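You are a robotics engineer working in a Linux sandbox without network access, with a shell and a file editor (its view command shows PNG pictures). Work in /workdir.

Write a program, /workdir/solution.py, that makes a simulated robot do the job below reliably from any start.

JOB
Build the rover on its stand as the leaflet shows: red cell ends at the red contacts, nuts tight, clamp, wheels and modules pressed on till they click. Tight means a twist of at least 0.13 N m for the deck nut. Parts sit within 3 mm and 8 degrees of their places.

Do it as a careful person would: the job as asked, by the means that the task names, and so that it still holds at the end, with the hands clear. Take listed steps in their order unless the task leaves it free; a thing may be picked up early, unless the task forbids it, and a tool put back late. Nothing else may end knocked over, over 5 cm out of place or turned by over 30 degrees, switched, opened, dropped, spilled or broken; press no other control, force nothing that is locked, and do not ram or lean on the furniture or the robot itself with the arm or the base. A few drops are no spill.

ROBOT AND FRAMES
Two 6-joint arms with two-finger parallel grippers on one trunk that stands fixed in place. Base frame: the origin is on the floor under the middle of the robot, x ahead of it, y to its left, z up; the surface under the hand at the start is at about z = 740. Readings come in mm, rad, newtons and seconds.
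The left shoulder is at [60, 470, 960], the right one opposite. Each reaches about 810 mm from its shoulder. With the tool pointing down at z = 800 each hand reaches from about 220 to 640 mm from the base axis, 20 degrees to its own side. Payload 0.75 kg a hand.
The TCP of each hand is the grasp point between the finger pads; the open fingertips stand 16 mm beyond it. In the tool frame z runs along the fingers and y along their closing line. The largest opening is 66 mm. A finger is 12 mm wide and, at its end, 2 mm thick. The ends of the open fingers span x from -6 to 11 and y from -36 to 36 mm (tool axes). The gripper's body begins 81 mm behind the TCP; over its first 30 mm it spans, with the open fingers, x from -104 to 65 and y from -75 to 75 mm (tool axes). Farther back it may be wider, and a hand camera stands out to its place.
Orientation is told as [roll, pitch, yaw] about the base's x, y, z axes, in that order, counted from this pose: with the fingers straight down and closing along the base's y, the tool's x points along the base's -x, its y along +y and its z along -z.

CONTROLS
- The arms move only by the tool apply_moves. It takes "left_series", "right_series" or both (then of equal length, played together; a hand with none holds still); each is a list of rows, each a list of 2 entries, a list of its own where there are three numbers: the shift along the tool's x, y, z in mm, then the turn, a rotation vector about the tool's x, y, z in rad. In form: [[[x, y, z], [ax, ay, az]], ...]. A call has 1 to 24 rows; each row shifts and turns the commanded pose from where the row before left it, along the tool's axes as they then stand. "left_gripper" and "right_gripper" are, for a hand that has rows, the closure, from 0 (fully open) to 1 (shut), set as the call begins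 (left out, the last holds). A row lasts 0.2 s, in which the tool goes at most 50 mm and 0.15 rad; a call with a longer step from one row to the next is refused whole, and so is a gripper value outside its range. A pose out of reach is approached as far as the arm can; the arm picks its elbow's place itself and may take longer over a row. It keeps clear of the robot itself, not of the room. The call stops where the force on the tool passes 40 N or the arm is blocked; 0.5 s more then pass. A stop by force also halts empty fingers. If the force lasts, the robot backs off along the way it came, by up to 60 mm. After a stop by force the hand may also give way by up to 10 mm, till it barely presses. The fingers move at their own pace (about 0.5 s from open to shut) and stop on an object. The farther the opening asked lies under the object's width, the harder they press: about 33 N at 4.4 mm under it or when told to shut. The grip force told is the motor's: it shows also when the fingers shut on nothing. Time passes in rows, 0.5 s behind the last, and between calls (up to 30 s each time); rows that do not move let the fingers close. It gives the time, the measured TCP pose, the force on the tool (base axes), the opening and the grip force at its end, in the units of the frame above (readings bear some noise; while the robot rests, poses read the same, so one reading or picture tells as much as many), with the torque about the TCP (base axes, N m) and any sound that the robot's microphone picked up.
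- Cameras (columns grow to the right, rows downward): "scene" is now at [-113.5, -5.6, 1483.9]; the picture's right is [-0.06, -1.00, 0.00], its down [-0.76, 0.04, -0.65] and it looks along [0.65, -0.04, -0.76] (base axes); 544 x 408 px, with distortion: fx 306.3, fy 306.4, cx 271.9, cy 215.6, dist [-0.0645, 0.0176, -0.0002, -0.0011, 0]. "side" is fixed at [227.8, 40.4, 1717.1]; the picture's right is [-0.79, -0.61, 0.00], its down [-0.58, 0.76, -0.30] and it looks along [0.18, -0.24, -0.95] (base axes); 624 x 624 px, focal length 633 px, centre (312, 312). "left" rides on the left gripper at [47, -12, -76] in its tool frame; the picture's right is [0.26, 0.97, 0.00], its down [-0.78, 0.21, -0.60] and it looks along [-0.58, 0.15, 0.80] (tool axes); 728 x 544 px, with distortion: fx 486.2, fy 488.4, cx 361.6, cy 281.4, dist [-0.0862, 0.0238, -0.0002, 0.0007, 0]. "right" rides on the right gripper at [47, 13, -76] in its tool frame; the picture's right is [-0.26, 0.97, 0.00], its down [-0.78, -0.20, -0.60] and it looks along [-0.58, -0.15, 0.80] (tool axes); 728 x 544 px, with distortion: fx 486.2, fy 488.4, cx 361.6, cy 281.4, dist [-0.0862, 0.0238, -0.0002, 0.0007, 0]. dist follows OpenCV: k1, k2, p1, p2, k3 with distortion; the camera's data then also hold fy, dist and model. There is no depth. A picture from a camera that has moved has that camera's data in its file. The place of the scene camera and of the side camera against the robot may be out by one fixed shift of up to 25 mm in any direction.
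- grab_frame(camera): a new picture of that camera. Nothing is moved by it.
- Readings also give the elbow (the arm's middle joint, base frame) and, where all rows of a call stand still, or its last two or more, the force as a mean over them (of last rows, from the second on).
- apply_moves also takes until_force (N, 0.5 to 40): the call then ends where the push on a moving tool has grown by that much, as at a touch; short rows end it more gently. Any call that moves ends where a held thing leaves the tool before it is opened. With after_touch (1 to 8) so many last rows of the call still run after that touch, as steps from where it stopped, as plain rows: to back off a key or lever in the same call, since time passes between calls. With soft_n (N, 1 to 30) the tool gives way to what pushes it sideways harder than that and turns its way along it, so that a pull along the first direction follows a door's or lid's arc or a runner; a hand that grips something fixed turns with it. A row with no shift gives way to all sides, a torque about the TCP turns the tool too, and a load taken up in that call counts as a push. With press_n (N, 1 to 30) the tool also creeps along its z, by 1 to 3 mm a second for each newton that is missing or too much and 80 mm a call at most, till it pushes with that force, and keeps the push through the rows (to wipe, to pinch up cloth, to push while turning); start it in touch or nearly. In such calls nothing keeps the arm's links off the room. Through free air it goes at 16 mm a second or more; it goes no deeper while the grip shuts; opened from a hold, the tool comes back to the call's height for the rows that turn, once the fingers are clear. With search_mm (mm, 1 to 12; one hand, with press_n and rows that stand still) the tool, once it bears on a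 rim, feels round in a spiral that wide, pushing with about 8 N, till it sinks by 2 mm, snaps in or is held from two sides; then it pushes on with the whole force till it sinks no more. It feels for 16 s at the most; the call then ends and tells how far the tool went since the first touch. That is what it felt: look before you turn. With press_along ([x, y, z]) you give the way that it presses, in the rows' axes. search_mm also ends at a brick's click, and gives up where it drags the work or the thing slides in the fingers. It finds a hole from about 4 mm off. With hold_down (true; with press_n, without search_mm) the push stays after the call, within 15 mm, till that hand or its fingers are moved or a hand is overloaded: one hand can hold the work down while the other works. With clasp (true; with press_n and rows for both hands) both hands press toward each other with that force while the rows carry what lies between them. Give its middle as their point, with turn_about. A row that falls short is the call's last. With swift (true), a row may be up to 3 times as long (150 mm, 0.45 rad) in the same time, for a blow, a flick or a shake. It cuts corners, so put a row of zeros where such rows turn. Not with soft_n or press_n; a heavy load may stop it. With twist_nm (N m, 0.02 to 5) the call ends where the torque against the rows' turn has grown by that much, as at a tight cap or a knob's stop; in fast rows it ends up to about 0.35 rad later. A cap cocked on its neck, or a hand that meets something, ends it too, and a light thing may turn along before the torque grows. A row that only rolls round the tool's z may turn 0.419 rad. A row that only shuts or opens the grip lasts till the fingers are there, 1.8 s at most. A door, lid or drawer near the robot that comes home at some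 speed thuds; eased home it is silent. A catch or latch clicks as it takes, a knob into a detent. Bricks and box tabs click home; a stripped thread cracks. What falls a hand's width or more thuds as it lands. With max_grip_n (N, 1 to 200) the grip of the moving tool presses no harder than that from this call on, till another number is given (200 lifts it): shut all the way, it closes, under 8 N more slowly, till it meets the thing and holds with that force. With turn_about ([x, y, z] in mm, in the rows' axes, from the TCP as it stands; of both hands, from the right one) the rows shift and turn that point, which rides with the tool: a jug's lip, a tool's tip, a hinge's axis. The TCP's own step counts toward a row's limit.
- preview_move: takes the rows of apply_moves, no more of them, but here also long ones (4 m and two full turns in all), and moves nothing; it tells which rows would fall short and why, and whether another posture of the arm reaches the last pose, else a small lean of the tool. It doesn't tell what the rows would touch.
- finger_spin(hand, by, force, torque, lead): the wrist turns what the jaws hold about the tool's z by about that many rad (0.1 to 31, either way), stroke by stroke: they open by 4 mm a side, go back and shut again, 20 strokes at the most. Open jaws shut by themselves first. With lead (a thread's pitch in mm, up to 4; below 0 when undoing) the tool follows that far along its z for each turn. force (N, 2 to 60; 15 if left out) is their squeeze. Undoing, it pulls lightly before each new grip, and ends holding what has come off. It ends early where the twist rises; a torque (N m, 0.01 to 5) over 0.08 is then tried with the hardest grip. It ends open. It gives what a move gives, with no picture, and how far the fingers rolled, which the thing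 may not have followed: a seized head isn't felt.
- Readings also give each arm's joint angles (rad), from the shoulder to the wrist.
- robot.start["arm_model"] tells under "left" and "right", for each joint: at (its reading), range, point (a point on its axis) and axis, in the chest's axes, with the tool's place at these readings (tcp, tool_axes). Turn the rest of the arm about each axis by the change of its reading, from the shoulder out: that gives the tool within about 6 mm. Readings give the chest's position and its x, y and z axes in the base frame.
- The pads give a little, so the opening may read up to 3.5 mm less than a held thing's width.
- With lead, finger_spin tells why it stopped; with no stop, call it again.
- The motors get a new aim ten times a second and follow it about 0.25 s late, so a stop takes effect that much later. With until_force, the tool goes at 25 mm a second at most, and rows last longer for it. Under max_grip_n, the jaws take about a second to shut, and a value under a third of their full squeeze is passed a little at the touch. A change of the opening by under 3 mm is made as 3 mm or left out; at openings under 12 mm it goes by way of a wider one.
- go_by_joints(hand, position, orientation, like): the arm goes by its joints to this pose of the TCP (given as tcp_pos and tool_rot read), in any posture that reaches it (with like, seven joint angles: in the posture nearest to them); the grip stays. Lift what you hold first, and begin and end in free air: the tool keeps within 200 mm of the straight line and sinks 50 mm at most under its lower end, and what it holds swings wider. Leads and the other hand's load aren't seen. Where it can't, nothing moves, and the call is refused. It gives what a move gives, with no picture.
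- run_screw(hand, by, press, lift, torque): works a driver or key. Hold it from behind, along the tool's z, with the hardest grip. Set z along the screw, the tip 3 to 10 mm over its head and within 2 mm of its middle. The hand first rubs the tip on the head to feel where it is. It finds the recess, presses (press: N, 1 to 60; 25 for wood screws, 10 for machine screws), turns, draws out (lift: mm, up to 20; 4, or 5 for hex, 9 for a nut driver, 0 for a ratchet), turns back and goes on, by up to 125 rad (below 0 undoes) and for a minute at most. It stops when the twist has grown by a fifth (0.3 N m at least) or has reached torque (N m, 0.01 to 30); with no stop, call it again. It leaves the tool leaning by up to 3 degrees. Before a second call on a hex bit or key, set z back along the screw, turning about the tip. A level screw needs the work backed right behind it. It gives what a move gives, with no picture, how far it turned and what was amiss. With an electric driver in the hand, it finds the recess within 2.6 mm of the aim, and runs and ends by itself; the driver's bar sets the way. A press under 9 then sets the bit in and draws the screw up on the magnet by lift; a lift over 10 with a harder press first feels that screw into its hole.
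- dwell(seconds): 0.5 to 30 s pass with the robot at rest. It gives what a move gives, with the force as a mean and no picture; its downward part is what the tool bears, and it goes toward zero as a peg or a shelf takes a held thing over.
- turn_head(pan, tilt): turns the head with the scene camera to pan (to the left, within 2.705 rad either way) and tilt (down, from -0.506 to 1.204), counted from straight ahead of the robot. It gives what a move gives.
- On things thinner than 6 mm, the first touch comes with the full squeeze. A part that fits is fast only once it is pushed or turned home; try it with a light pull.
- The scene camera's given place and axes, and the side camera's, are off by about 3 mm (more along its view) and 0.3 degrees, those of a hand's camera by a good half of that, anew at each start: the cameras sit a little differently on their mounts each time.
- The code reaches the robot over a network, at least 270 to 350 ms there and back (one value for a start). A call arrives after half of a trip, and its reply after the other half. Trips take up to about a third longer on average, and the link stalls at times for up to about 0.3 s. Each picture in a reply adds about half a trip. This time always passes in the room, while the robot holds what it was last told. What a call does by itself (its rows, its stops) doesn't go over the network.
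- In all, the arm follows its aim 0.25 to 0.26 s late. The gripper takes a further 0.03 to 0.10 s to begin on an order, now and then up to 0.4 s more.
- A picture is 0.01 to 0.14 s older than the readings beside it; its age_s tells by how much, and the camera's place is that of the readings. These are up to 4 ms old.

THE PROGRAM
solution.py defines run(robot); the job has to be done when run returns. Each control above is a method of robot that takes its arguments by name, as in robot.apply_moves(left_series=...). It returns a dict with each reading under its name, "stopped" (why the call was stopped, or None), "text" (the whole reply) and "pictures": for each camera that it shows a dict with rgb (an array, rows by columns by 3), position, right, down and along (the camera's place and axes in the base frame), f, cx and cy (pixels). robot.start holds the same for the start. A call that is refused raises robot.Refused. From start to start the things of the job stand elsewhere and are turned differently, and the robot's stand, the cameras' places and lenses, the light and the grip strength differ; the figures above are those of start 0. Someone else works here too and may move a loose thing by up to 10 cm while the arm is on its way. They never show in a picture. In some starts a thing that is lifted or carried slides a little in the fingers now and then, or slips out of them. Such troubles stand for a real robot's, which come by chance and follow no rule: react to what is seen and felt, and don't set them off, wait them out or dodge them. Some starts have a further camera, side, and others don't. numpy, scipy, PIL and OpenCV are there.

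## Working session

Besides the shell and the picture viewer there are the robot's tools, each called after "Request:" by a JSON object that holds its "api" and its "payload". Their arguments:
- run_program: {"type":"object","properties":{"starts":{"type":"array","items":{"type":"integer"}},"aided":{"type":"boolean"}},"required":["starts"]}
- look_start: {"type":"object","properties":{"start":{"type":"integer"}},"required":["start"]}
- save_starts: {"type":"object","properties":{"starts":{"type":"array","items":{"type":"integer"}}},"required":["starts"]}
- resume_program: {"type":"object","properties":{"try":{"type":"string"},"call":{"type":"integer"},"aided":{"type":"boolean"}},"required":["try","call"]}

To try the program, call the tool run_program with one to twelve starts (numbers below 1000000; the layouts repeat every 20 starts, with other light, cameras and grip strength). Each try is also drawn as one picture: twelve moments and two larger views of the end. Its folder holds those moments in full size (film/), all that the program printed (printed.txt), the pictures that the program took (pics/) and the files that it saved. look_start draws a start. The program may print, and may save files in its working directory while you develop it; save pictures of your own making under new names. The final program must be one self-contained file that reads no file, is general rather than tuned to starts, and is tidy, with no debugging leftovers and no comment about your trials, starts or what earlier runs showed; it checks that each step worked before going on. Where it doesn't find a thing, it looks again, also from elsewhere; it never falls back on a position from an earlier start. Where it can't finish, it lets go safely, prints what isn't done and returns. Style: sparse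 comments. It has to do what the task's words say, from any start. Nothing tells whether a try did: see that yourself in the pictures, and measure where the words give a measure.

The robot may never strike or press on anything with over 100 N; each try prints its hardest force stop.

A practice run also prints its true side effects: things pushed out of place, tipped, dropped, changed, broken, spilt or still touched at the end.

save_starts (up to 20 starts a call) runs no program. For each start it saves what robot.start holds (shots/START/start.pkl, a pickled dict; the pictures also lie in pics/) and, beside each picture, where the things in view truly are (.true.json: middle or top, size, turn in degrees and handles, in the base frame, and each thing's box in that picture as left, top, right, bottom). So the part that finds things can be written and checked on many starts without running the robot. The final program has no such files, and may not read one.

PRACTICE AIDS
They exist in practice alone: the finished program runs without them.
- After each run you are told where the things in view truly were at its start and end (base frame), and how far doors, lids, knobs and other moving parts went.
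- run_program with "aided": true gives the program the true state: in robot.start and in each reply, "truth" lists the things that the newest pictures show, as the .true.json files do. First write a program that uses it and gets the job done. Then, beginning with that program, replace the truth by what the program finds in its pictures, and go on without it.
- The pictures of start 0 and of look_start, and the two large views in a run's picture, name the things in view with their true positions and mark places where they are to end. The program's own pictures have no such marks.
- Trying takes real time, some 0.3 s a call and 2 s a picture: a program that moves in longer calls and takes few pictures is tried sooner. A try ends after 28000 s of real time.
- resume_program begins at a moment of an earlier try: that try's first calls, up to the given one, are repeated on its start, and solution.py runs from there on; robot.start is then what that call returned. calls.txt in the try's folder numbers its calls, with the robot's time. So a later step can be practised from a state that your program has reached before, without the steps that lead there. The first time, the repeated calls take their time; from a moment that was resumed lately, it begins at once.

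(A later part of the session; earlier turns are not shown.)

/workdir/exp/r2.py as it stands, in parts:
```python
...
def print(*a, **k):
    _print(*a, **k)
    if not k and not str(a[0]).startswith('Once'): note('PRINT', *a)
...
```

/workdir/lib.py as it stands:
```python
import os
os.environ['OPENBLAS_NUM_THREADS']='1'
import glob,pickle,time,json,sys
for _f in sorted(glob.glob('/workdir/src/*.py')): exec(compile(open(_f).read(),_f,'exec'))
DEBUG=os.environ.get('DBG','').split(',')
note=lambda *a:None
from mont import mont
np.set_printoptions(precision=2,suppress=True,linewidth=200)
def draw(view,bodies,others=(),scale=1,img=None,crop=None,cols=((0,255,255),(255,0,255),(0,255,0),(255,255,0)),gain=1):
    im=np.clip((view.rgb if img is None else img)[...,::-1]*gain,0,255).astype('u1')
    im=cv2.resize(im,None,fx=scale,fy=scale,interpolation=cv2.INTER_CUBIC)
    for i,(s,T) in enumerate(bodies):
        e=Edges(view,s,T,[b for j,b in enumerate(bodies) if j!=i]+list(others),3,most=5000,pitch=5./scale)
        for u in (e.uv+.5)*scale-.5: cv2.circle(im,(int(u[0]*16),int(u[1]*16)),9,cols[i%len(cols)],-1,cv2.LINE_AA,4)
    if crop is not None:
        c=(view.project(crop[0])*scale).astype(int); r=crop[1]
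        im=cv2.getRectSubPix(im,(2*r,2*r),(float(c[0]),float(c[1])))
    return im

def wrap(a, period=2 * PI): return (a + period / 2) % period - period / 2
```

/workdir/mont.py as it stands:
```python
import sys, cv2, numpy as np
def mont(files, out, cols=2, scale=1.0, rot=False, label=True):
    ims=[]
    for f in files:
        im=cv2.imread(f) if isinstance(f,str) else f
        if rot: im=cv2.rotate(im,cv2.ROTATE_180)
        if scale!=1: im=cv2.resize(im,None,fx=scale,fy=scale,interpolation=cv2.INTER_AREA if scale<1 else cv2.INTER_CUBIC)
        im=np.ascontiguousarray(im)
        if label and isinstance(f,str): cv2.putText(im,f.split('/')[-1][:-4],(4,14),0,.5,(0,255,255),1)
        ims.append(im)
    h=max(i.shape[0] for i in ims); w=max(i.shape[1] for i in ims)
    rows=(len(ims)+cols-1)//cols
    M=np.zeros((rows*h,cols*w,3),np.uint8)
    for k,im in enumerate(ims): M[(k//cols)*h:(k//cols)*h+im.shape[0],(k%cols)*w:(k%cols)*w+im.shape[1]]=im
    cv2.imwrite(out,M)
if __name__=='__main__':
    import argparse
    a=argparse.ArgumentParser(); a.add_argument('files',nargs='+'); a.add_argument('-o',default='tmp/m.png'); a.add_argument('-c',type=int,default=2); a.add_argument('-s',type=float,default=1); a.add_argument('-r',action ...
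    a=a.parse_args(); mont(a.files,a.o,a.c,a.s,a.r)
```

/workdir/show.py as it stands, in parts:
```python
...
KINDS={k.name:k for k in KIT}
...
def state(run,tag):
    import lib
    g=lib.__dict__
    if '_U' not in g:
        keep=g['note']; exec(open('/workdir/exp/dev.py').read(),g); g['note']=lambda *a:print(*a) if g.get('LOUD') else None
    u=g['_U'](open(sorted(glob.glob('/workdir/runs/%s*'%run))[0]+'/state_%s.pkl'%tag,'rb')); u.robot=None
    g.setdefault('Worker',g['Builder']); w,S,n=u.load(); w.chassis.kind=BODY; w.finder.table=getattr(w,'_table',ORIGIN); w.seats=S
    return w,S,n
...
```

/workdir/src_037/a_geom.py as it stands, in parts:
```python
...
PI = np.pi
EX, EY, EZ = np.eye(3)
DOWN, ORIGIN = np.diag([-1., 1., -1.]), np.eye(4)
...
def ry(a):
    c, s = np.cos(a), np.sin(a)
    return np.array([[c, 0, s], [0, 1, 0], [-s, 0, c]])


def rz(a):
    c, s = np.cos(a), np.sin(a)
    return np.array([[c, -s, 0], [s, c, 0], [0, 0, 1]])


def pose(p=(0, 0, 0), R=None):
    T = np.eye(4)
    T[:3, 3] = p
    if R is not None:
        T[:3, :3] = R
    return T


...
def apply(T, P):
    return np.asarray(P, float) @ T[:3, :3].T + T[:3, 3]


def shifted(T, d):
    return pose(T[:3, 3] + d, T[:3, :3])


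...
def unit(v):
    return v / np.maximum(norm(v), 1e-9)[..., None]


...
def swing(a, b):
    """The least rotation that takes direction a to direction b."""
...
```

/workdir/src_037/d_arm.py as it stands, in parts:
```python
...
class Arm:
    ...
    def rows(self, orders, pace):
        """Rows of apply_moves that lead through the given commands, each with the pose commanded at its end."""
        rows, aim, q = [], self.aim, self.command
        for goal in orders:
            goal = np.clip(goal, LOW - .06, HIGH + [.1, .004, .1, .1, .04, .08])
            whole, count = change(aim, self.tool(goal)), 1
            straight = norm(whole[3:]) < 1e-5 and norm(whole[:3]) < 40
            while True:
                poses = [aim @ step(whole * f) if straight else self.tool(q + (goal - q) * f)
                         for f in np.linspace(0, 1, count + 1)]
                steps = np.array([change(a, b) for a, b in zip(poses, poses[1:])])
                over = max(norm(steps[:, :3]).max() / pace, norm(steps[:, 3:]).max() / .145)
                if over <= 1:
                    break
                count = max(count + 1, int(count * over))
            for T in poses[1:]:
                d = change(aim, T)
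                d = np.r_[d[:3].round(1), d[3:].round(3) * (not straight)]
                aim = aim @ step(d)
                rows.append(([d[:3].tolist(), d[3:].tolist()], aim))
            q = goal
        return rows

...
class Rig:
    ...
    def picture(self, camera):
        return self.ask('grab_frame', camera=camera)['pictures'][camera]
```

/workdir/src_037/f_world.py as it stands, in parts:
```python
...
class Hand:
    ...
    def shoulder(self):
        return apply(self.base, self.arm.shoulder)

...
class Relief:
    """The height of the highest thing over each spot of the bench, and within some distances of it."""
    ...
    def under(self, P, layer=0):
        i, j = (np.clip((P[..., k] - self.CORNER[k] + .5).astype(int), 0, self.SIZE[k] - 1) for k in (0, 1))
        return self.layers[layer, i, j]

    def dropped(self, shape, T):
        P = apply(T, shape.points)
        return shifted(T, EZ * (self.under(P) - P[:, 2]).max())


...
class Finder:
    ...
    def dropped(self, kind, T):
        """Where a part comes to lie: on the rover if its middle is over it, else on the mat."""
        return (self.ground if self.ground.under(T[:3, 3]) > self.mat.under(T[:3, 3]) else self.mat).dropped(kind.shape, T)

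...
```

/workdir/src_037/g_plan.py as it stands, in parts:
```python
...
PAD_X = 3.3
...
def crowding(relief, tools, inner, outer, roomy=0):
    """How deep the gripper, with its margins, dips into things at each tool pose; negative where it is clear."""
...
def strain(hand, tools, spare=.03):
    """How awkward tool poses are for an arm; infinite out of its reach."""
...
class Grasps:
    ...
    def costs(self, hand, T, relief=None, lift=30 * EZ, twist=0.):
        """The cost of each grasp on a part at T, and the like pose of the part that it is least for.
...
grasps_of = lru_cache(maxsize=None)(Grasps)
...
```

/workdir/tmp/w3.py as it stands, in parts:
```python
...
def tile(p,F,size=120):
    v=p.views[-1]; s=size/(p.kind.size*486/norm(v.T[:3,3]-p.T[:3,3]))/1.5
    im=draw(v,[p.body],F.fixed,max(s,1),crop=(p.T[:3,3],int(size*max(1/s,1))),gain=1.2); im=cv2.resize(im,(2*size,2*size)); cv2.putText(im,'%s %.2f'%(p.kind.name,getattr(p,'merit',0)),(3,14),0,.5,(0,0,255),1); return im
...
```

View /workdir/tmp/m.png

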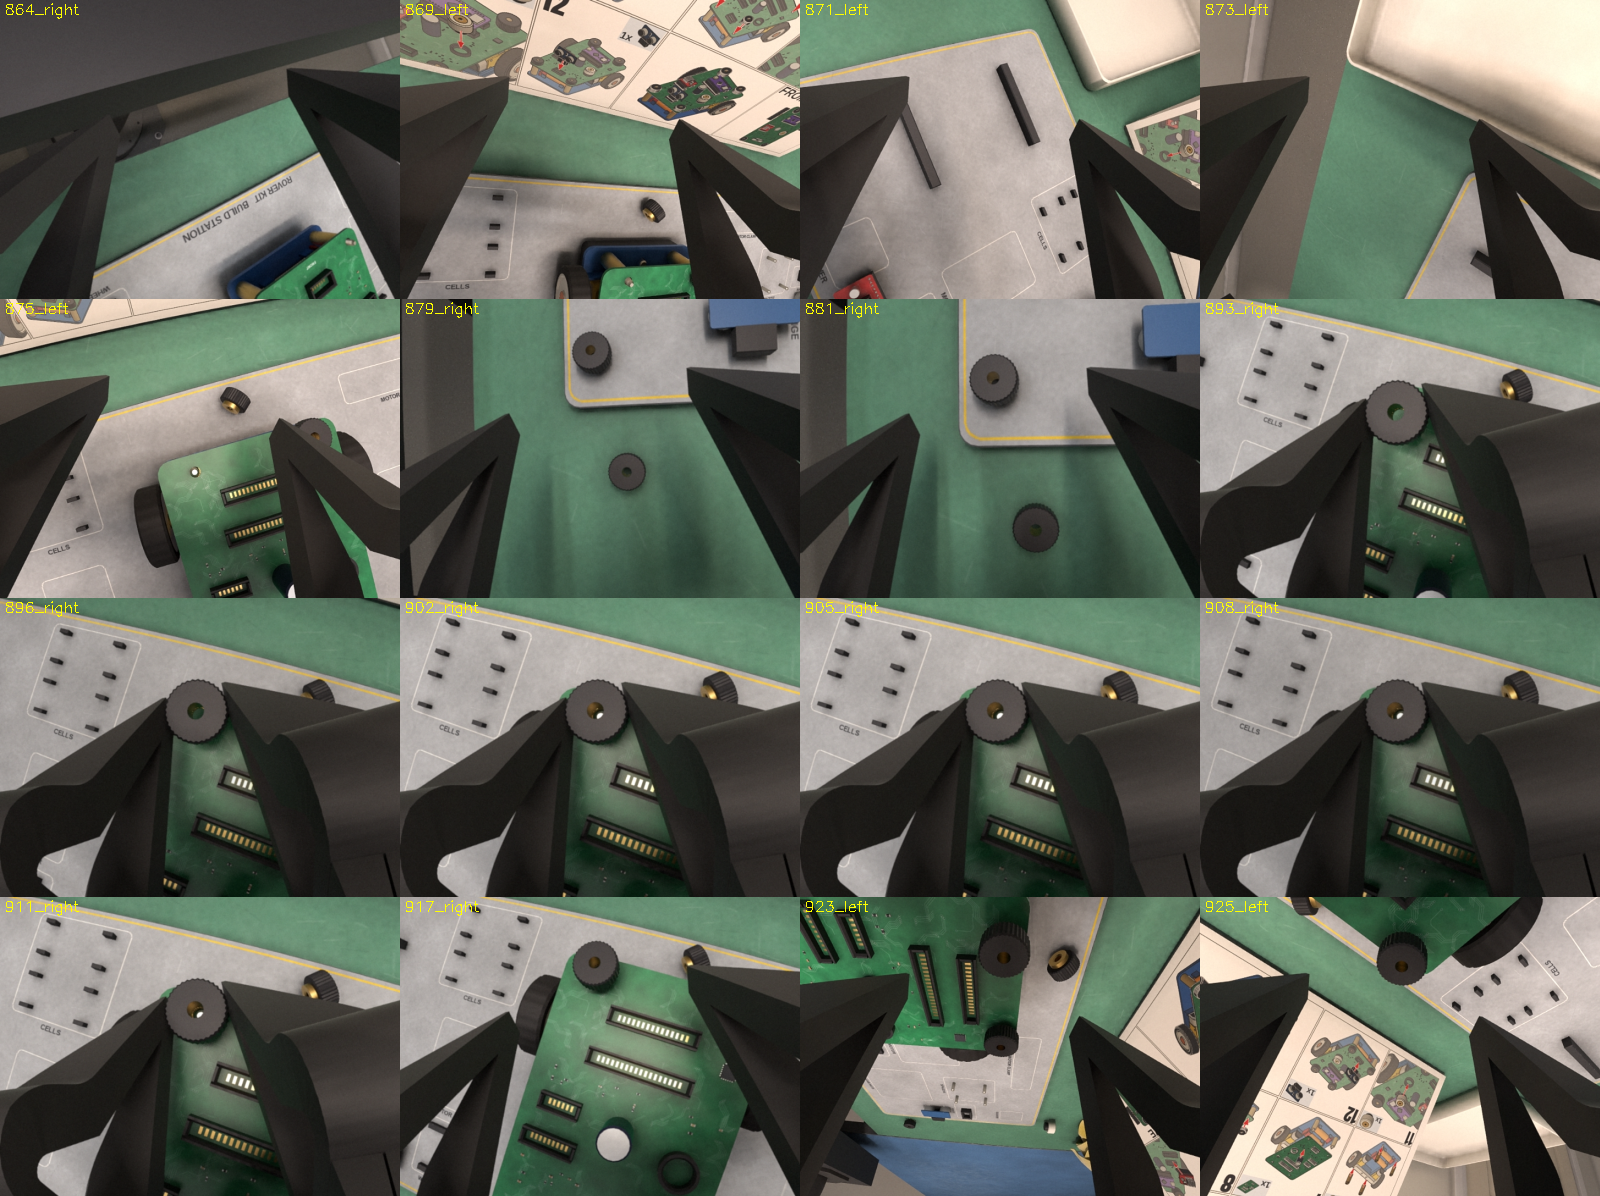

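```bash
cd /workdir; sed -n 84,172p src/e_kit.py; sed -n 222,279p src/g_plan.py; sed -n 12,54p src/e_kit.py | grep -n -E "SURROUNDS|STAND|MAT_X|HOLDER|TABLE" 
```

```text
            + box(around(rows, 2.5), around(0, short_row), (-13.5, -1.5), DARK))


class Kind:
    """A sort of part. A round one has its axis along z.

    rests: the part's directions that can point up when it lies on the table; the usual ones first.
    pinches: middle, closing direction and width of each way to hold it; the weak ones only serve to carry it.
    flips: turns that leave it as it was.
    """

    def __init__(self, name, shape, colour, rests, pinches, flips=(), round_=False, weak=()):
        self.name, self.shape, self.colour, self.round = name, shape, colour, round_
        self.rests = [unit(np.array(r, float)) for r in rests]
        self.pinches, self.firm, self.flips = [*pinches, *weak], len(pinches), [np.eye(3), *flips]
        self.size, self.girth = norm(shape.hull).max(), np.median(np.ptp(shape.hull, axis=0))

    def alike(self, T, spins=24):
        """The poses that put the part just where T does."""
        turns = [np.eye(3)]
        if self.round:
            level = heading(T[2, :2]) if norm(T[2, :2]) > .02 else -heading(T[:2, 0]) * np.sign(T[2, 2])
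            turns = [rz(level + a) for a in np.arange(spins) * 2 * PI / spins]
        return np.array([T @ pose(R=R @ F) for R in turns for F in self.flips])

    def nearest(self, T, like):
        """The pose alike to T that is turned least from another."""
        poses = [T @ pose(R=F) for F in self.flips]
        if self.round:
            poses = [pose(P[:3, 3], swing(like[:3, 2], P[:3, 2]) @ like[:3, :3]) for P in poses]
        return max(poses, key=lambda P: np.trace(P[:3, :3].T @ like[:3, :3]))

    def levelled(self, T):
        """The pose turned the least so that the part can rest in it."""
        rest = max([F @ r for r in self.rests for F in self.flips], key=lambda r: r @ T[2, :3])
        if self.round and abs(rest[2]) < .99:
            rest = rz(heading(T[2, :2])) @ rest
        return pose(T[:3, 3], swing(T[:3, :3] @ rest, EZ) @ T[:3, :3])

    def off(self, T, goal):
        """Distance and angle between two poses of the part."""
        d = change(self.nearest(goal, T), T)
        return norm(d[:3]), norm(d[3:])


MAT, CHASSIS = Shape(mat_solids()), Shape(chassis_solids())
STATION = Shape(mat_solids() + chassis_solids())
TABLE = Shape(box((-203, 600), (-900, 900), (-38, TABLE_Z), GREEN))
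BENCH = Shape(mat_solids() + chassis_solids(), box((-200, 165), (-430, 430), (-20, TABLE_Z), GREEN))
STAND = Shape(box((-42, 77), (-45, 45), (0, 20), BLACK))
SURROUNDS = Shape([(BOX, np.array([165., 0, TABLE_Z]) + ry(.3) @ [80, 0, 170], ry(.3), np.array([80., 250, 170]), WHITE)]
                  + box((168, 330), (255, 600), (TABLE_Z, 45), DARK) + box((200, 330), (-600, -255), (TABLE_Z, 45), DARK))

BODY = Kind('chassis', CHASSIS, BLUE, [EZ], [((*at, 33), EX, 4.7) for at in STUDS[2:]])
MOTOR = Kind('motor', Shape(box((-26, 14), (-10, 10), (-11, 11), YELLOW) + rod((0, 0), (-17.3, -8), 4.9, YELLOW, 'y')
                            + rod((0, 0), (-27.8, -16), 3, WHITE, 'y'),
                            rod((0, 0), (-42.3, -26), 9.9, STEEL, 'x') + rod((0, 0), (-46.2, -42.3), 9.9, DARK, 'x'), 1.2),
             YELLOW, [EZ, -EZ, -EY], [((x, 0, z), EY, 20) for x in (-12, -2) for z in (-7.5, -5, 0, 5, 7.5)]
             + [((-18, 0, 0), EZ, 22)])
WHEEL = Kind('wheel', Shape(rod((0, 0), (-8, 8), 25.9, DARK) + disc((0, 0), 8, 20, CREAM) + disc((0, 0), -8, 20, CREAM)
                            + disc((0, 0), 8.05, 4, GREY) + disc((0, 0), -8.05, 7, (235, 130, 85)), bevel=1.5),
             DARK, [EX, EZ, -EZ], [((0, 0, 0), EY, 51.5)], round_=True)
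CELL = Kind('cell', Shape(rod((0, 0), (-32.3, 21), 9, ORANGE) + rod((0, 0), (21, 32.3), 9, RED)
                          + disc((0, 0), 32.3, 4.2, STEEL) + disc((0, 0), -32.3, 6.9, STEEL)),
            ORANGE, [EX, EZ, -EZ], [((0, 0, z), EY, 18) for z in (0, -8, 8)], round_=True)
CLAMP = Kind('clamp', Shape(plate((-7.05, 7.05), (-49.1, 49.1), (-5, 5), 3.4, CREAM)
                            + sum([disc((0, 12 * s), 5 * t, 2.9, DARK) for s in BOTH for t in BOTH], [])),
             CREAM, [EZ, EX], [((0, y, 0), EX, 14.1) for y in (0, -14, 14)] + [((0, 0, 0), EZ, 10)],
             [rx(PI), ry(PI), rz(PI)], weak=[((0, 34 * s, 0), EX, 14.1) for s in BOTH])
SPACER = Kind('spacer', Shape(rod((0, 0), (-17, 17), 6.5, BRASS)
                              + sum([disc((0, 0), 17 * s, 3.3, (45, 30, 8)) for s in BOTH], [])),
              BRASS, [EZ, EX], [((0, 0, z), EY, 13) for z in (4, 10)], [rx(PI)], True)
NUT = Kind('nut', Shape(rod((0, 0), (-4.1, 4.1), 10.9, DARK) + rod((0, 0), (-8, -4.1), 6.8, BRASS)
                        + sum([disc((0, 0), z, 2.8, (42, 32, 12)) for z in (-8, 4.1)], []), bevel=1.),
           DARK, [EZ, -EZ, EX], [((0, 0, z), EY, 21.8) for z in (0, 2)], round_=True, weak=[((0, 0, -2.4), EY, 21.8)])
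DECK = Kind('deck', Shape(deck_solids()), BOARD, [EZ], [((-1, 0, 13), rz(a)[:, 0], 15.8) for a in np.arange(12) * PI / 12])
CONTROLLER = Kind('controller', Shape(
    module_solids(14, 26, 11.5, 25, 21, PURPLE) + box((-3.7, 3.7), (17, 25), (0, 3.2), STEEL)
    + box((-6.4, 6.4), (-24, -14.2), (0, 2.5), STEEL) + box(around(0, 4.4), around(2, 4.4), (0, 1), CHIP, PI / 4)),
    PURPLE, [EZ, -EZ, EX, -EX], [((0, 0, -3.5), EX, 28), ((0, 0, -1), EY, 52)])
DRIVER = Kind('driver', Shape(module_solids(13, 14, 10.5, 13, 9, RED) + box((-6.4, 6.4), (-2.5, 10.5), (0, 8.3), DARK)
                              + rod((0, -9), (0, 7), 2.9, WHITE)),
              RED, [EZ, EX, -EX, EY, -EY, -EZ], [((0, 0, -3.5), EX, 26), ((0, 0, -1), EY, 28)])
SOUNDER = Kind('sounder', Shape(rod((0, 0), (-6, 6), 11, CREAM) + rod((0, 0), (-11.5, -5), 6.9, DARK)
                                + disc((0, 0), 6, 6, GOLD) + disc((0, 0), 6.05, 1.8, DARK), bevel=1.),
               CREAM, [EZ, EX, -EZ], [((0, 0, 0), EY, 22)], round_=True)
RANGE = Kind('range sensor', Shape(turned(plate((-11, 11), (-22.5, 22.5), (-1.6, 0), 1.8, SLATE), ry(PI / 2))
                                   + box((-7.4, .6), (-10, 10), (-25, -11), DARK)
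                                   + sum([rod((13 * s, 0), (-11, -1.6), 8, STEEL, 'x') for s in BOTH], [])),
                options.append((2.5 / (len(k) - 1) / STRIDE + 2 * tilt + .3 * cost[k].mean() - .1 * side - .3 * dip, hand,
                                pose(-centre) @ tools[k]))
    if not options:
        raise Trouble('no way to turn a nut')
    return min(options, key=lambda o: o[0])[1:]


LOOKS = np.array([rz(lean) @ ry(tilt) @ rz(roll - lean) @ DOWN for tilt in np.arange(5) * .22
                  for lean in np.arange(16 if tilt else 1) * PI / 8 for roll in np.arange(12) * PI / 6])


def plan_look(hands, relief, point, distance, along=-EZ):
    """The hand and the tool pose that show a point best from a distance."""
    options = []
    for hand in hands:
        tools = np.tile(np.eye(4), (len(LOOKS), 1, 1))
        aim = apply(hand.mount, np.array([0, .07, 1]) * distance)
        tools[:, :3, :3], tools[:, :3, 3] = LOOKS, point - LOOKS @ aim
        cost = strain(hand, tools) + 5 * np.arccos((LOOKS @ hand.mount[:3, 2] @ unit(along)).clip(-1, 1)) ** 2
        cost += .15 * np.abs(hand.arm.joints(inv(hand.base) @ tools)[0] - hand.arm.q).max(1)
        k = np.flatnonzero(cost < np.inf)
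        cost[k[crowding(relief, tools[k], WIDEST, WIDEST, 1) > -15]] = np.inf
        options.append((cost.min(), hand, tools[cost.argmin()]))
    cost, hand, tool = min(options, key=lambda o: o[0])
    if cost == np.inf:
        raise Trouble('no pose to look from')
    return hand, tool


def plan_route(hand, relief, goal):
    """Joint angles to pass on the way to a tool pose, clear of everything."""
    def raised(T, height):
        inward = unit((hand.shoulder - T[:3, 3]) * [1, 1, 0])
        tools = np.array([shifted(T, height * EZ + pull * inward) for pull in (0, .3 * height, .7 * height, height)])
        return [hand.joints(T) for T in tools[strain(hand, tools) < np.inf][:1]] if height else []

    def dip(path):
        q = np.vstack([np.linspace(a, b, 2 + int(np.abs(b - a) @ LEVER / 18)) for a, b in zip(path, path[1:])])
        tools = np.array([hand.tool(k) for k in q])
        dips = np.array([crowding(relief, tools, hand.arm.width, hand.arm.width, roomy) for roomy in (0, 1)])
        if hand.load:
            X = carried(tools, apply(hand.grip, hand.load.kind.shape.points[::4]))
            dips = np.maximum(dips, [(relief.under(X, layer) - X[..., 2]).max(1) for layer in (0, 3)])
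        from_ends = [norm(tools[:, :3, 3] - tools[k, :3, 3]) + 60 * norm(q - q[k]) for k in (0, -1)]
        allowed = np.max([np.maximum(dips[:, [k]] + 1.5 - .25 * d, -14) for k, d in zip((0, -1), from_ends)], 0)
        return (dips - allowed).max()
    here, end, tried = hand.tool(), hand.joints(goal), []
    for up, down in sorted(itertools.product((0, 35, 80, 150), repeat=2), key=sum):
        path = [*raised(here, up), *raised(goal, down), end]
        tried.append((dip([hand.arm.q, *path]), path))
        if tried[-1][0] < 0:
            return path
    for via in (hand.idle, (hand.idle + end) / 2):
        path = [*raised(here, 80), via, *raised(goal, 80), end]
        tried.append((dip([hand.arm.q, *path]), path))
    depth, path = min(tried, key=lambda t: t[0])
    if depth > 10:
        raise Trouble('no clear way for the arm')
1:HOLDER = (19., -308.4)
24:    s = plate(MAT_X, around(0, MAT_Y), (TABLE_Z, 0), 10, GREY) + outline((-132.4, 130.1), around(0, 346.4), GOLD)
36:    s += socket(around(HOLDER[0], 5), around(HOLDER[1], 11), 7, 3)
```

```bash
cd /workdir; grep -h -B3 -A12 "held thing left" runs/03[4-7]*/out.txt | grep -E "plan |TROUBLE" | cut -c1-110 | head -5; for f in runs/03[4-7]*/printed.txt; do n=$(grep -c "held thing left\|has left the" $f); [ $n -gt 0 ] && echo "$f $n: $(grep -A1 "held thing left\|has left the" $f | grep -o "the [a-z]* was not" | tr '\n' ' ')"; done
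```

```text
1232 TROUBLE stopped in row 4 (left hand): the held thing left the tool; the commanded pose is now the measure
1254 plan driver left True (np.float64(1.3115809099693112), 0) 0.0 [-0.   -0.17 -0.98] [-0.   -0.17 -0.98] [-9
491 TROUBLE stopped in row 23 (right hand): the held thing left the tool; the commanded pose is now the measur
499 TROUBLE the cell was not where it should be
499 plan cell right True (np.float64(0.5579859643371639), 0) 0.0 [-0.    0.17 -0.99] [ 0.  0. -1.] [-56.53  -0
runs/034_start201/printed.txt 1: 
runs/034_start202/printed.txt 1: the cell was not 
runs/034_start219/printed.txt 1: the spacer was not 
runs/035_start300/printed.txt 2: the cell was not the spacer was not 
runs/035_start304/printed.txt 1: 
runs/036_start402/printed.txt 3: the cell was not the spacer was not the nut was not 
runs/036_start407/printed.txt 1: 
runs/036_start409/printed.txt 1: 
runs/036_start411/printed.txt 2: the cell was not the spacer was not 
runs/036_start412/printed.txt 1: the wheel was not 
runs/036_start415/printed.txt 2: the spacer was not the nut was not 
runs/037_start503/printed.txt 1: the driver was not 
runs/037_start505/printed.txt 1: the spacer was not 
runs/037_start506/printed.txt 1: the spacer was not 
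runs/037_start518/printed.txt 1: the spacer was not 
```

```bash
cd /workdir; cat > tmp/g1.py <<'EOF'
from show import *
run,tag,kname=sys.argv[1:4]
w,S,n=state(run,tag); kind=KINDS[kname]
w.parts=[p for p in w.parts if p.seat]
relief=w.relief(); G=grasps_of(kind); rng=np.random.default_rng(0)
print(run,[h.shoulder for h in w.hands])
xs=np.arange(160,-186,-15); ys=np.arange(150,-151,-15)
t=time.time()
for x in xs:
    row=''
    for rests in ([EZ],[EX]):
        for y in ys:
            T=w.finder.mat.dropped(kind.shape,pose([x,y,0],rz(rng.uniform(0,6.3))@swing(rests[0],EZ)))
            P=apply(T,kind.shape.points)
            if (relief.under(P)>P[:,2].min()+1).any(): row+='#'; continue
            c=min(G.costs(h,T,relief)[0].min() for h in w.hands)
            row+='X' if c==np.inf else '.' if c<3 else str(min(9,int(c/2)))
        row+='   '
    print('%4d'%x,row)
print(time.time()-t)
EOF
./py tmp/g1.py 036_start411 12 nut > tmp/o1.txt & ./py tmp/g1.py 037_start506 12 nut > tmp/o2.txt; wait; paste tmp/o1.txt tmp/o2.txt
```

```text
036_start411 [array([-345.87,  460.42,  213.78]), array([-348.98, -478.83,  211.9 ])]	037_start506 [array([-453.  ,  561.85,  212.4 ]), array([-456.35, -381.24,  212.09])]
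 160 #####################   ###############.#####   	 160 #####################   ###############X#####   
 145 .......2XXXXXXX......   .###.XXXXX1XXX.X.X..#   	 145 XXXXXXXXXXXXXXXXXX2..   X###XXXXXXXXXX3X.X..#   
 130 .......XXXXXXX.......   .......X.X1XXXX......   	 130 .X1XXXXXXXXXXX.......   X.2XXXXXXXXXXXX......   
 115 .......XXXXXXX.......   .......XXXXXX2.......   	 115 ...1XXXXXXXXXX.......   ...X2XXXXXXXXX.2.....   
 100 ......XXXXXXXXX......   .....2.XXXXXXXXX.....   	 100 ....2XXXXXXXXXX1.....   .22XXXXXXXXXXXXX.....   
  85 .##...#########1.....   .##...#########X.....   	  85 .##.1X#########X.....   .##XXX#########X.....   
  70 .....###########.....   .#...###########.....   	  70 .....###########.....   .#...###########.....   
  55 .....###########.....   .#...###########.....   	  55 .....###########.....   .#...###########.....   
  40 .....###########.....   .....###########.....   	  40 .....###########.....   ....X###########.....   
  25 .....###########.....   .....###########.....   	  25 .....###########.....   .....###########.....   
  10 .....###########.....   ......##########.....   	  10 .....###########.....   ......##########.....   
  -5 ......#########......   .....X#########......   	  -5 ......#########......   ......#########......   
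 -20 ......#########......   ......#########......   	 -20 ......#########......   ......#########......   
 -35 ......#########......   ......#########......   	 -35 ......#########......   ......#########......   
 -50 ......#########......   ......#########......   	 -50 ......#########......   ......#########......   
 -65 ......#########......   ......#########......   	 -65 ......#########......   ......#########......   
 -80 ##....#########....##   ##....#########....#.   	 -80 ##....#########....##   ##....#########....#.   
 -95 ##..........##.....##   .......XX..###......#   	 -95 ##.................##   .......X#..#XX......#   
-110 .....................   ..........X.X........   	-110 .....................   .....................   
-125 .....................   .....................   	-125 .....................   .....................   
-140 .....................   ..........##.........   	-140 .....................   ..........##.........   
-155 .....................   ..........X..........   	-155 .....................   .....................   
-170 .....................   .....................   	-170 .....................   .....................   
-185 .....................   .....................   	-185 .....................   .....................   
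50.56270790100098	39.255894899368286
```

```bash
cd /workdir; cat > tmp/g2.py <<'EOF'
from show import *
run,tag,kname=sys.argv[1:4]; pull=float(sys.argv[4])
w,S,n=state(run,tag); kind=KINDS[kname]
w.parts=[p for p in w.parts if p.seat]
for h in w.hands: h.base=shifted(h.base,pull*EX)
w.finder.table=shifted(w.finder.table,pull*EX)
relief=w.relief(); G=grasps_of(kind); rng=np.random.default_rng(0)
SH=np.array([rz(lean)@ry(tilt)@rz(roll)@DOWN for tilt in np.arange(1,7)*.2 for lean in np.arange(36)*PI/18 for roll in np.arange(8)*PI/4])
def shove(T):
    P=apply(T,kind.shape.points); best=(0,)
    full=Relief([(kind.shape,T)])
    for way in (EY,-EY,unit(EY+.3*EX),unit(-EY+.3*EX),unit(EY-.3*EX),unit(-EY-.3*EX)):
        tip=T[:3,3]+way*(((P-T[:3,3])@way).min()-6); tip[2]=P[:,2].min()+5
        R=SH[SH[:,:,2]@way>-.35]
        for h in w.hands:
            tools=np.tile(np.eye(4),(len(R),1,1)); tools[:,:3,:3]=R; tools[:,:3,3]=tip-R@[PAD_X,0,16]
            tools=tools[strain(h,tools)<np.inf]
            tools=tools[crowding(relief,tools,0,0)<0]
            tools=tools[crowding(full,tools,0,0)<0]
            for L in range(10,121,10):
                if not len(tools) or (relief.under(P+way*(L-6))>P[:,2].min()+1).any(): break
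                t=pose(way*L)@tools; ok=strain(h,t)<np.inf; tools,t=tools[ok],t[ok]
                tools=tools[crowding(relief,t,0,0)<0]
                if len(tools) and L*abs(way[1])+.5*T[1,3]*np.sign(way[1])>best[0]: best=(L*abs(way[1])+.5*T[1,3]*np.sign(way[1]),L,h.arm.name,way,tools[0][:3,2])
    return best
print(run,[h.shoulder.round() for h in w.hands])
t=time.time()
for x in (145,130,115,105,97):
    row=''
    for y in np.arange(100,-101,-20):
        T=w.finder.mat.dropped(kind.shape,pose([x+2*(x>140),y,0]))
        c=min(G.costs(h,T,relief)[0].min() for h in w.hands)
        if c<np.inf: row+='    .'; continue
        b=shove(T); row+='    X' if len(b)<2 else ' %s%3d'%(b[2][0],b[1]*np.sign(b[3][1]))
    print('%4d'%x,row)
print(time.time()-t)
EOF
(./py tmp/g2.py 036_start411 12 nut 0; ./py tmp/g2.py 037_start500 12 nut 0;  ./py tmp/g2.py 037_start505 12 nut 0) > tmp/o1.txt & (./py tmp/g2.py 037_start506 12 nut 0; ./py tmp/g2.py 037_start506 12 nut 50; ./py tmp/g2.py 037_start510 12 nut 0) > tmp/o2.txt; wait; cat tmp/o1.txt tmp/o2.txt
```

```text
036_start411 [array([-346.,  460.,  214.]), array([-349., -479.,  212.])]
 145     .    .    . l-30    X    X    X    X r 40    .    .
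 130     .    .    . l-40 l-20 l-10 l-10 r 40    .    .    .
 115     .    .    . l-50 l-30 l-10    X r 40    .    .    .
 105     .    . l-40    X    X    X    X    X r 50    .    .
  97     .    .    X    X    X    X    X    X    X    .    .
3.81789231300354
037_start500 [array([-405.,  610.,  213.]), array([-403., -332.,  212.])]
 145     X    X    X    X    X    X    X    X    .    .    .
 130     X    X    X    X r 10    .    .    .    .    .    .
 115     .    X    X    X    X r 10 r-90 r-70    .    .    .
 105     .    X    X    X    X    X    X    X    .    .    .
  97     .    X    X    X    X    X    X    X    .    .    .
3.446516752243042
037_start505 [array([-395.,  512.,  212.]), array([-402., -430.,  212.])]
 145     .    X    X    X    X    X    X    X r 40    .    .
 130     .    .    . l-30    X    X    X r 30    .    .    .
 115     .    .    .    X    X    X    X r 40    .    .    .
 105     .    .    X    X    X    X    X    X r 40    .    .
  97     .    .    X    X    X    X    X    X    X    .    .
2.5429508686065674
037_start506 [array([-453.,  562.,  212.]), array([-456., -381.,  212.])]
 145     X    X    X    X    X    X    X    X r 40 r 60 r 80
 130     X    X    X    X    X    X    X    X    .    .    .
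 115     .    X    X    X    X    X    X    X    .    .    .
 105     .    X    X    X    X    X    X    X    X    .    .
  97     .    X    X    X    X    X    X    X    X    .    .
2.5887253284454346
037_start506 [array([-403.,  562.,  212.]), array([-406., -381.,  212.])]
 145     X    X    X    X r 10 r 30 r 50 r 70    .    .    .
 130     .    .    X    X r 10 r 30    .    .    .    .    .
 115     .    .    X    X    X    X r 20    .    .    .    .
 105     .    .    X    X    X    X    X r 30    .    .    .
  97     .    .    X    X    X    X    X    X    .    .    .
2.9422340393066406
037_start510 [array([-397.,  472.,  212.]), array([-403., -469.,  213.])]
 145     . l-60 l-40    X    X    X    X    X r 40 r 60 r 80
 130     .    .    .    .    X    X    X    .    .    .    .
 115     .    .    . l-30    X    X    X    X    .    .    .
 105     .    .    .    X    X    X    X    X    .    .    .
  97     .    . l-40    X    X    X    X    X    X    .    .
2.7187325954437256
```

```bash
cd /workdir; ls runs/038_start611/pics/*.png | xargs -n1 basename | tail -84 | head -36 | tr '\n' ' '; python3 mont.py $(ls runs/038_start611/pics/*.png | tail -80 | head -24) -c 6 -s .4 -o tmp/m.png; awk '$1>640 && $1<745' runs/038_start611/calls.txt | tr '\n' ';' | sed 's/apply_moves/m/g; s/grab_frame/PIC/g'
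```

```text
496_left.png 505_left.png 508_left.png 517_left.png 521_left.png 523_left.png 526_right.png 528_right.png 538_right.png 541_right.png 548_right.png 552_right.png 556_right.png 559_right.png 689_right.png 691_right.png 694_left.png 698_right.png 700_right.png 710_right.png 713_right.png 720_right.png 724_right.png 731_left.png 733_left.png 763_left.png 765_left.png 766_left.png 768_left.png 770_left.png 772_left.png 775_right.png 778_left.png 780_left.png 782_left.png 784_left.png 641 1189.1 s m;642 1189.5 s PIC;643 1192.1 s m;644 1192.4 s PIC;645 1195.2 s m;646 1196.4 s m;647 1197.9 s m;648 1199.1 s m;649 1200.4 s m;650 1202.2 s m;651 1204.0 s m;652 1209.8 s m;653 1213.7 s m;654 1214.0 s PIC;655 1215.7 s m;656 1216.7 s m;657 1217.1 s PIC;658 1218.8 s m;659 1219.8 s m;660 1220.8 s m;661 1222.1 s m;662 1223.2 s m;663 1223.5 s PIC;664 1226.0 s m;665 1227.8 s m;666 1229.1 s m;667 1229.4 s PIC;668 1231.0 s go_by_joints;669 1236.7 s m;670 1238.1 s m;671 1239.1 s m;672 1242.6 s m;673 1244.0 s m;674 1244.4 s PIC;675 1249.0 s m;676 1249.3 s PIC;677 1250.8 s m;678 1252.5 s m;679 1253.5 s m;680 1256.2 s m;681 1258.0 s m;682 1259.1 s m;683 1260.2 s m;684 1261.2 s m;685 1262.3 s m;686 1263.3 s m;687 1264.4 s m;688 1268.2 s m;689 1269.3 s m;690 1270.3 s m;691 1271.4 s m;692 1278.1 s m;693 1279.3 s m;694 1280.4 s m;695 1281.6 s m;696 1282.9 s m;697 1283.9 s m;698 1287.2 s m;699 1289.1 s m;700 1290.8 s m;701 1292.7 s m;702 1294.0 s m;703 1295.1 s go_by_joints;704 1299.2 s m;705 1299.5 s PIC;706 1304.2 s m;707 1304.5 s PIC;708 1305.1 s PIC;709 1308.5 s m;710 1308.8 s PIC;711 1310.8 s m;712 1311.1 s PIC;713 1313.4 s m;714 1313.8 s PIC;715 1317.6 s m;716 1321.6 s m;717 1321.9 s PIC;718 1326.4 s m;719 1331.3 s m;720 1331.6 s PIC;721 1334.4 s m;722 1334.7 s PIC;723 1337.8 s m;724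 1338.1 s PIC;725 1340.8 s m;726 1341.2 s PIC;727 1344.9 s go_by_joints;728 1346.5 s m;729 1346.9 s PIC;730 1349.9 s m;731 1350.2 s PIC;732 1352.1 s m;733 1352.5 s PIC;734 1355.0 s m;735 1355.3 s PIC;736 1358.2 s m;737 1358.5 s PIC;738 1362.7 s m;739 1363.0 s PIC;740 1367.4 s m;741 1367.7 s PIC;742 1370.8 s m;743 1373.0 s m;744 1373.4 s PIC;
```

View /workdir/tmp/m.png

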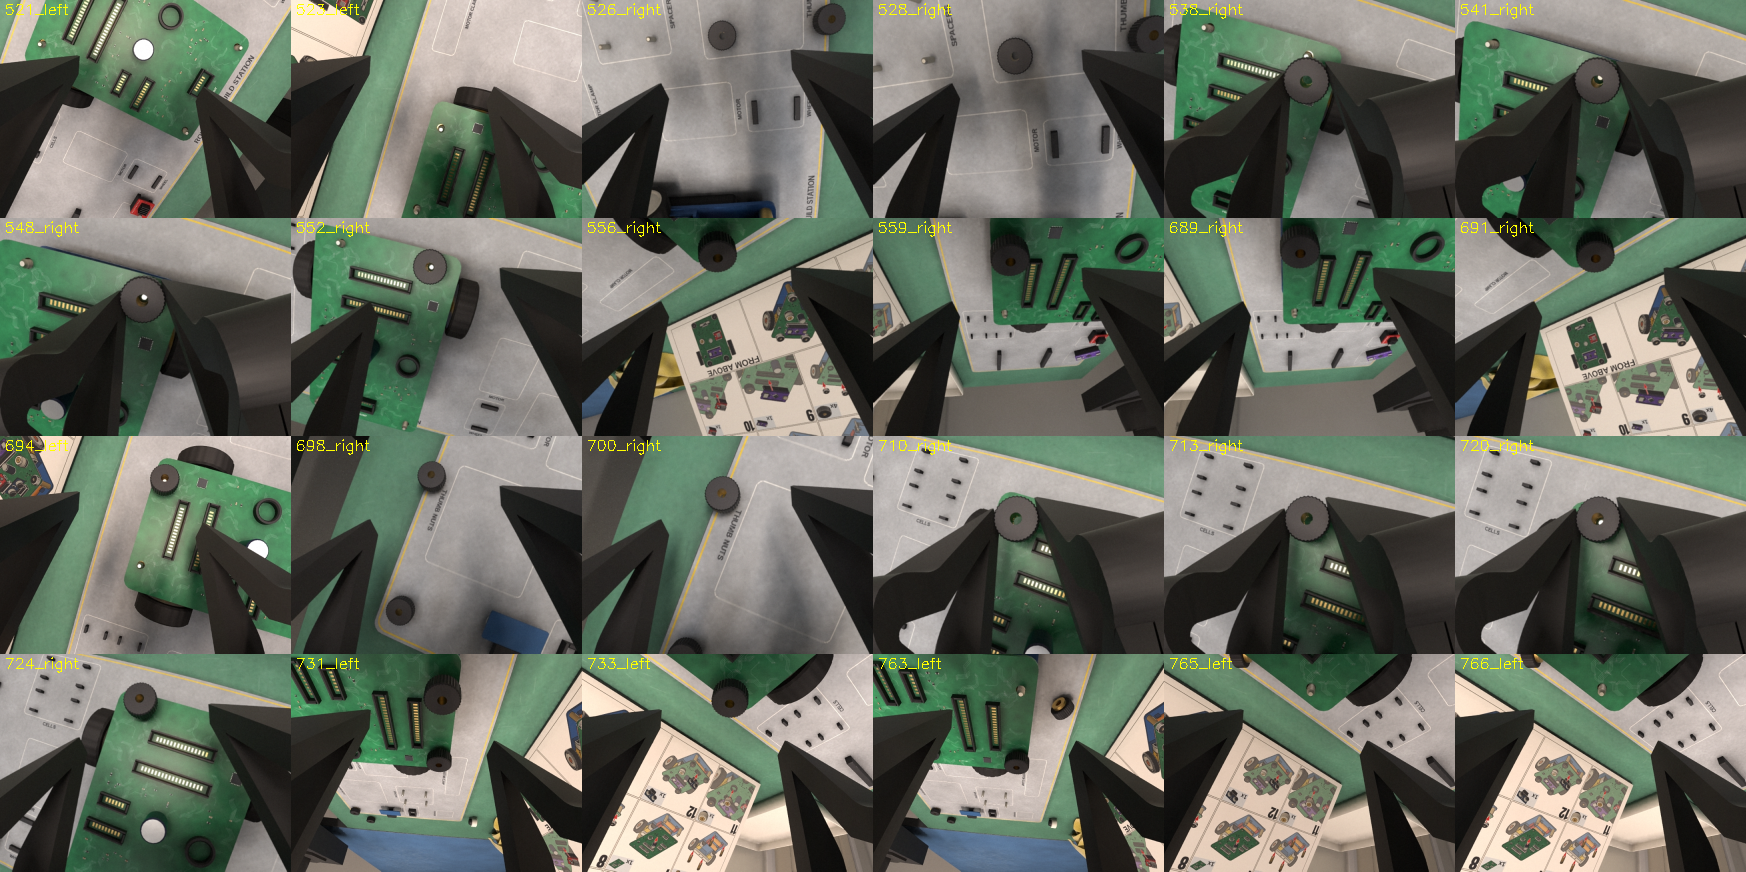

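```bash
cd /workdir; cat > tmp/f1.py <<'EOF'
import re,glob,sys,math
nums=lambda s:[float(x) for x in re.findall(r'-?\d+\.\d*',s)]
for d in sorted(sum([glob.glob('/workdir/runs/%s*'%a) for a in sys.argv[1:]],[])):
    k=9;line=''
    for l in open(d+'/out.txt'):
        w=l.split()
        if len(w)<3: continue
        if w[1]=='stroke' and w[2]=='plan':
            tilt=math.acos(min(1,-nums(l)[-1])); line='%s %s %s t%.1f n%s'%(d[-3:],w[0],w[3][0],tilt,w[4]); k=0; P=[]; st=0
        elif k<2 and w[1]=='pressed': P.append(nums(l))
        elif k<2 and w[1]=='strayed': st+=1; first=first if st>1 else nums(l)
        elif k<2 and w[1]=='stroke':
            v=nums(l); m=max(P,key=lambda p:math.hypot(*p[:2])) if P else [0]*7
            line+=' | p(%.1f %.1f z%.1f..%.1f)'%(m[0],m[1],P[0][2],P[-1][2]) if P else ' | '
            if st: line+=' S%d(%.1f %.1f %.1f)'%(st,*first[:3])
            line+=' e(%.1f %.1f %.1f)'%tuple(v[:3]); k+=1; P=[]; st=0
            if k==2 and tilt>.25: print(line)
EOF
python3 tmp/f1.py 036 037
```

```text
401 689 r t0.5 n19 | p(0.3 -0.3 z-3.7..-3.8) S3(-0.1 -1.0 -3.1) e(-0.1 -1.1 -3.2) | p(-0.1 -1.1 z-0.9..-1.2) e(-0.3 -0.8 -1.2)
402 607 r t0.4 n19 | p(-0.6 -0.8 z-2.6..-2.5) S1(-2.0 0.9 -0.7) e(-1.7 0.8 -0.9) | p(-0.9 -1.8 z-3.3..-3.3) S3(-2.0 1.4 -2.5) e(-1.8 1.4 -2.6)
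402 796 r t0.7 n17 | p(-0.1 -1.5 z-2.4..-3.1) S3(-1.6 0.8 -2.6) e(-1.3 0.7 -2.5) | p(0.8 -0.4 z0.3..-0.3) e(-2.0 0.8 -0.2)
407 705 r t0.5 n18 | p(-0.8 0.9 z-0.3..-0.6) e(1.3 -0.7 -0.2) | p(-0.9 0.8 z1.0..0.6) e(0.5 -0.7 0.8)
411 562 r t0.4 n21 | p(0.5 0.6 z0.7..0.8) e(-0.6 -0.0 0.9) | p(1.0 1.4 z2.3..1.9) e(0.1 -0.1 1.8)
411 722 l t0.3 n23 | p(0.7 0.9 z-2.6..-2.6) S1(0.6 0.6 -2.4) e(0.3 0.5 -1.9) | p(0.4 0.8 z-2.0..-2.2) S3(0.8 0.9 -2.0) e(0.8 0.9 -2.0)
412 823 r t0.5 n20 | p(-0.2 -0.7 z-1.6..-2.1) e(-0.6 -0.4 -1.1) | p(0.1 0.6 z-1.7..-1.7) e(0.6 -0.8 -1.4)
415 691 r t0.5 n20 | p(-0.2 0.6 z-1.6..-1.6) e(0.2 -1.0 -1.3) | p(-0.5 1.8 z0.2..0.1) e(0.9 -1.3 0.3)
416 585 r t0.5 n15 | p(0.1 0.5 z1.3..0.1) e(-0.8 -0.7 0.2) | p(-0.4 -0.5 z-2.0..-2.4) S3(-0.7 -0.9 -2.4) e(-0.7 -0.8 -2.4)
416 791 l t0.5 n18 | p(-0.4 1.5 z-0.8..-1.1) S3(1.4 2.5 -1.0) e(1.5 2.4 -1.1) | p(0.5 1.2 z-3.1..-3.1) S3(0.4 1.8 -2.8) e(0.6 1.6 -2.6)
418 827 r t0.6 n18 | p(-0.1 1.0 z0.5..0.3) e(0.4 0.2 0.6) | p(-0.3 1.5 z1.9..1.8) S2(0.8 -0.7 2.1) e(0.8 -0.7 1.9)
418 968 l t0.6 n18 | p(0.3 0.4 z-1.2..-1.4) e(1.0 1.4 -1.4) | p(1.4 -0.3 z3.5..2.8) S3(1.1 0.3 2.5) e(1.3 0.1 2.4)
419 534 r t0.4 n19 | p(0.6 -0.1 z-1.6..-1.6) e(0.4 -0.3 -1.6) | p(0.4 -0.1 z-1.2..-1.6) e(0.1 -0.2 -1.0)
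419 692 r t0.7 n15 | p(-0.0 -0.8 z-0.1..0.1) e(-0.3 -0.2 0.4) | p(1.4 0.4 z2.4..2.3) S3(1.1 -0.1 2.5) e(1.3 0.1 2.5)
500 740 r t0.3 n23 | p(1.0 0.1 z-0.3..-0.5) e(-1.2 -0.1 -0.6) | p(0.9 -0.1 z-0.2..-0.3) e(-1.1 -0.5 -0.3)
503 533 l t0.4 n21 | p(0.4 -0.2 z-1.8..-1.7) e(0.1 -1.0 -0.8) | p(1.3 -0.8 z0.1..0.1) S3(-0.5 -2.2 0.4) e(-0.6 -2.3 0.3)
505 583 r t0.4 n20 | p(1.5 2.2 z0.8..0.5) S3(2.1 -0.9 1.2) e(2.2 -0.7 1.1) | p(0.8 -0.1 z-0.2..-0.1) e(0.8 -0.5 -0.1)
505 742 r t0.7 n16 | p(0.9 0.1 z-0.6..-1.3) e(0.3 0.0 -0.7) | p(0.8 -0.4 z-1.0..-1.4) e(0.5 -0.1 -1.1)
506 649 r t0.4 n16 | p(-0.7 1.1 z-0.9..-0.6) e(1.0 -0.9 -0.6) | p(-0.8 0.3 z0.5..0.5) e(0.9 -0.9 0.5)
506 811 r t0.7 n15 | p(-0.1 1.9 z0.7..0.5) e(1.0 -0.8 0.6) | p(-0.8 0.3 z-0.7..-0.7) e(0.5 -0.9 0.2)
508 687 r t0.3 n23 | p(0.0 -1.2 z-0.8..-0.9) e(0.5 0.1 0.2) | p(0.6 0.9 z1.4..1.3) S3(1.6 -0.8 2.8) e(1.6 -0.7 1.5)
510 676 r t0.4 n12 | p(-0.5 -0.7 z-0.7..-1.0) e(-0.5 -0.5 -0.9) | p(0.6 -0.5 z-0.9..-1.1) e(0.7 -0.5 -1.1)
510 891 l t0.6 n18 | p(0.8 0.6 z-2.9..-3.1) S3(0.7 -0.1 -2.9) e(0.7 -0.2 -2.9) | p(2.0 -0.7 z-0.0..-0.0) e(0.8 -1.3 -0.1)
513 769 r t0.4 n19 | p(0.2 -0.5 z-2.6..-2.5) e(-0.2 -0.2 -1.6) | p(-0.2 -0.0 z-1.3..-1.3) e(0.3 -0.4 -1.2)
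513 927 r t0.7 n15 | p(0.1 0.9 z-2.4..-2.9) e(-0.1 -0.7 -1.6) | p(0.7 -0.1 z-0.6..-0.6) e(0.5 -0.3 0.1)
514 586 l t0.6 n17 | p(0.8 0.1 z0.3..-0.1) e(0.7 0.1 0.8) | p(1.2 -0.1 z0.8..0.5) e(1.0 0.5 0.8)
514 708 l t0.6 n17 |  e(1.5 -0.2 -1.0) |  e(0.2 0.1 1.0)
514 780 l t0.3 n21 | p(1.7 -0.2 z2.2..2.0) S3(0.3 -1.1 2.5) e(0.5 -1.2 2.2) | p(1.9 -0.1 z-0.3..-0.5) e(0.1 -1.6 0.4)
518 788 r t0.5 n18 | p(0.9 -0.2 z0.3..-0.1) e(-0.2 0.1 0.2) | p(0.8 -1.0 z0.1..-0.2) e(0.3 -0.0 -0.3)
518 944 l t0.6 n18 | p(-0.4 1.1 z-3.4..-3.7) S2(0.0 0.3 -3.3) e(-0.9 -0.2 0.6) | p(-0.8 1.5 z-3.4..-3.2) S3(-0.7 1.1 -3.1) e(0.1 0.8 -3.0)
521 681 r t0.5 n19 | p(0.9 -0.6 z-0.1..-0.2) e(0.4 0.1 -0.1) | p(1.2 0.4 z-2.0..-1.8) e(1.0 -0.5 -0.6)
523 508 l t0.4 n21 | p(0.7 0.5 z-0.1..-0.5) e(1.1 0.3 -0.2) | p(1.1 1.4 z-3.2..-3.1) e(0.4 0.6 -1.8)
530 747 r t0.6 n17 | p(-0.4 -1.6 z-2.6..-2.8) S3(-2.5 -0.0 -2.9) e(-2.4 0.1 -2.9) | p(-0.3 -1.3 z-0.8..-1.2) S3(-2.1 0.1 -1.6) e(-1.9 0.0 -1.6)
530 887 l t0.6 n18 | p(0.1 1.0 z-1.3..-1.2) e(0.1 0.6 -0.8) | p(0.5 0.3 z0.0..-0.3) e(0.4 -0.2 -0.2)
```

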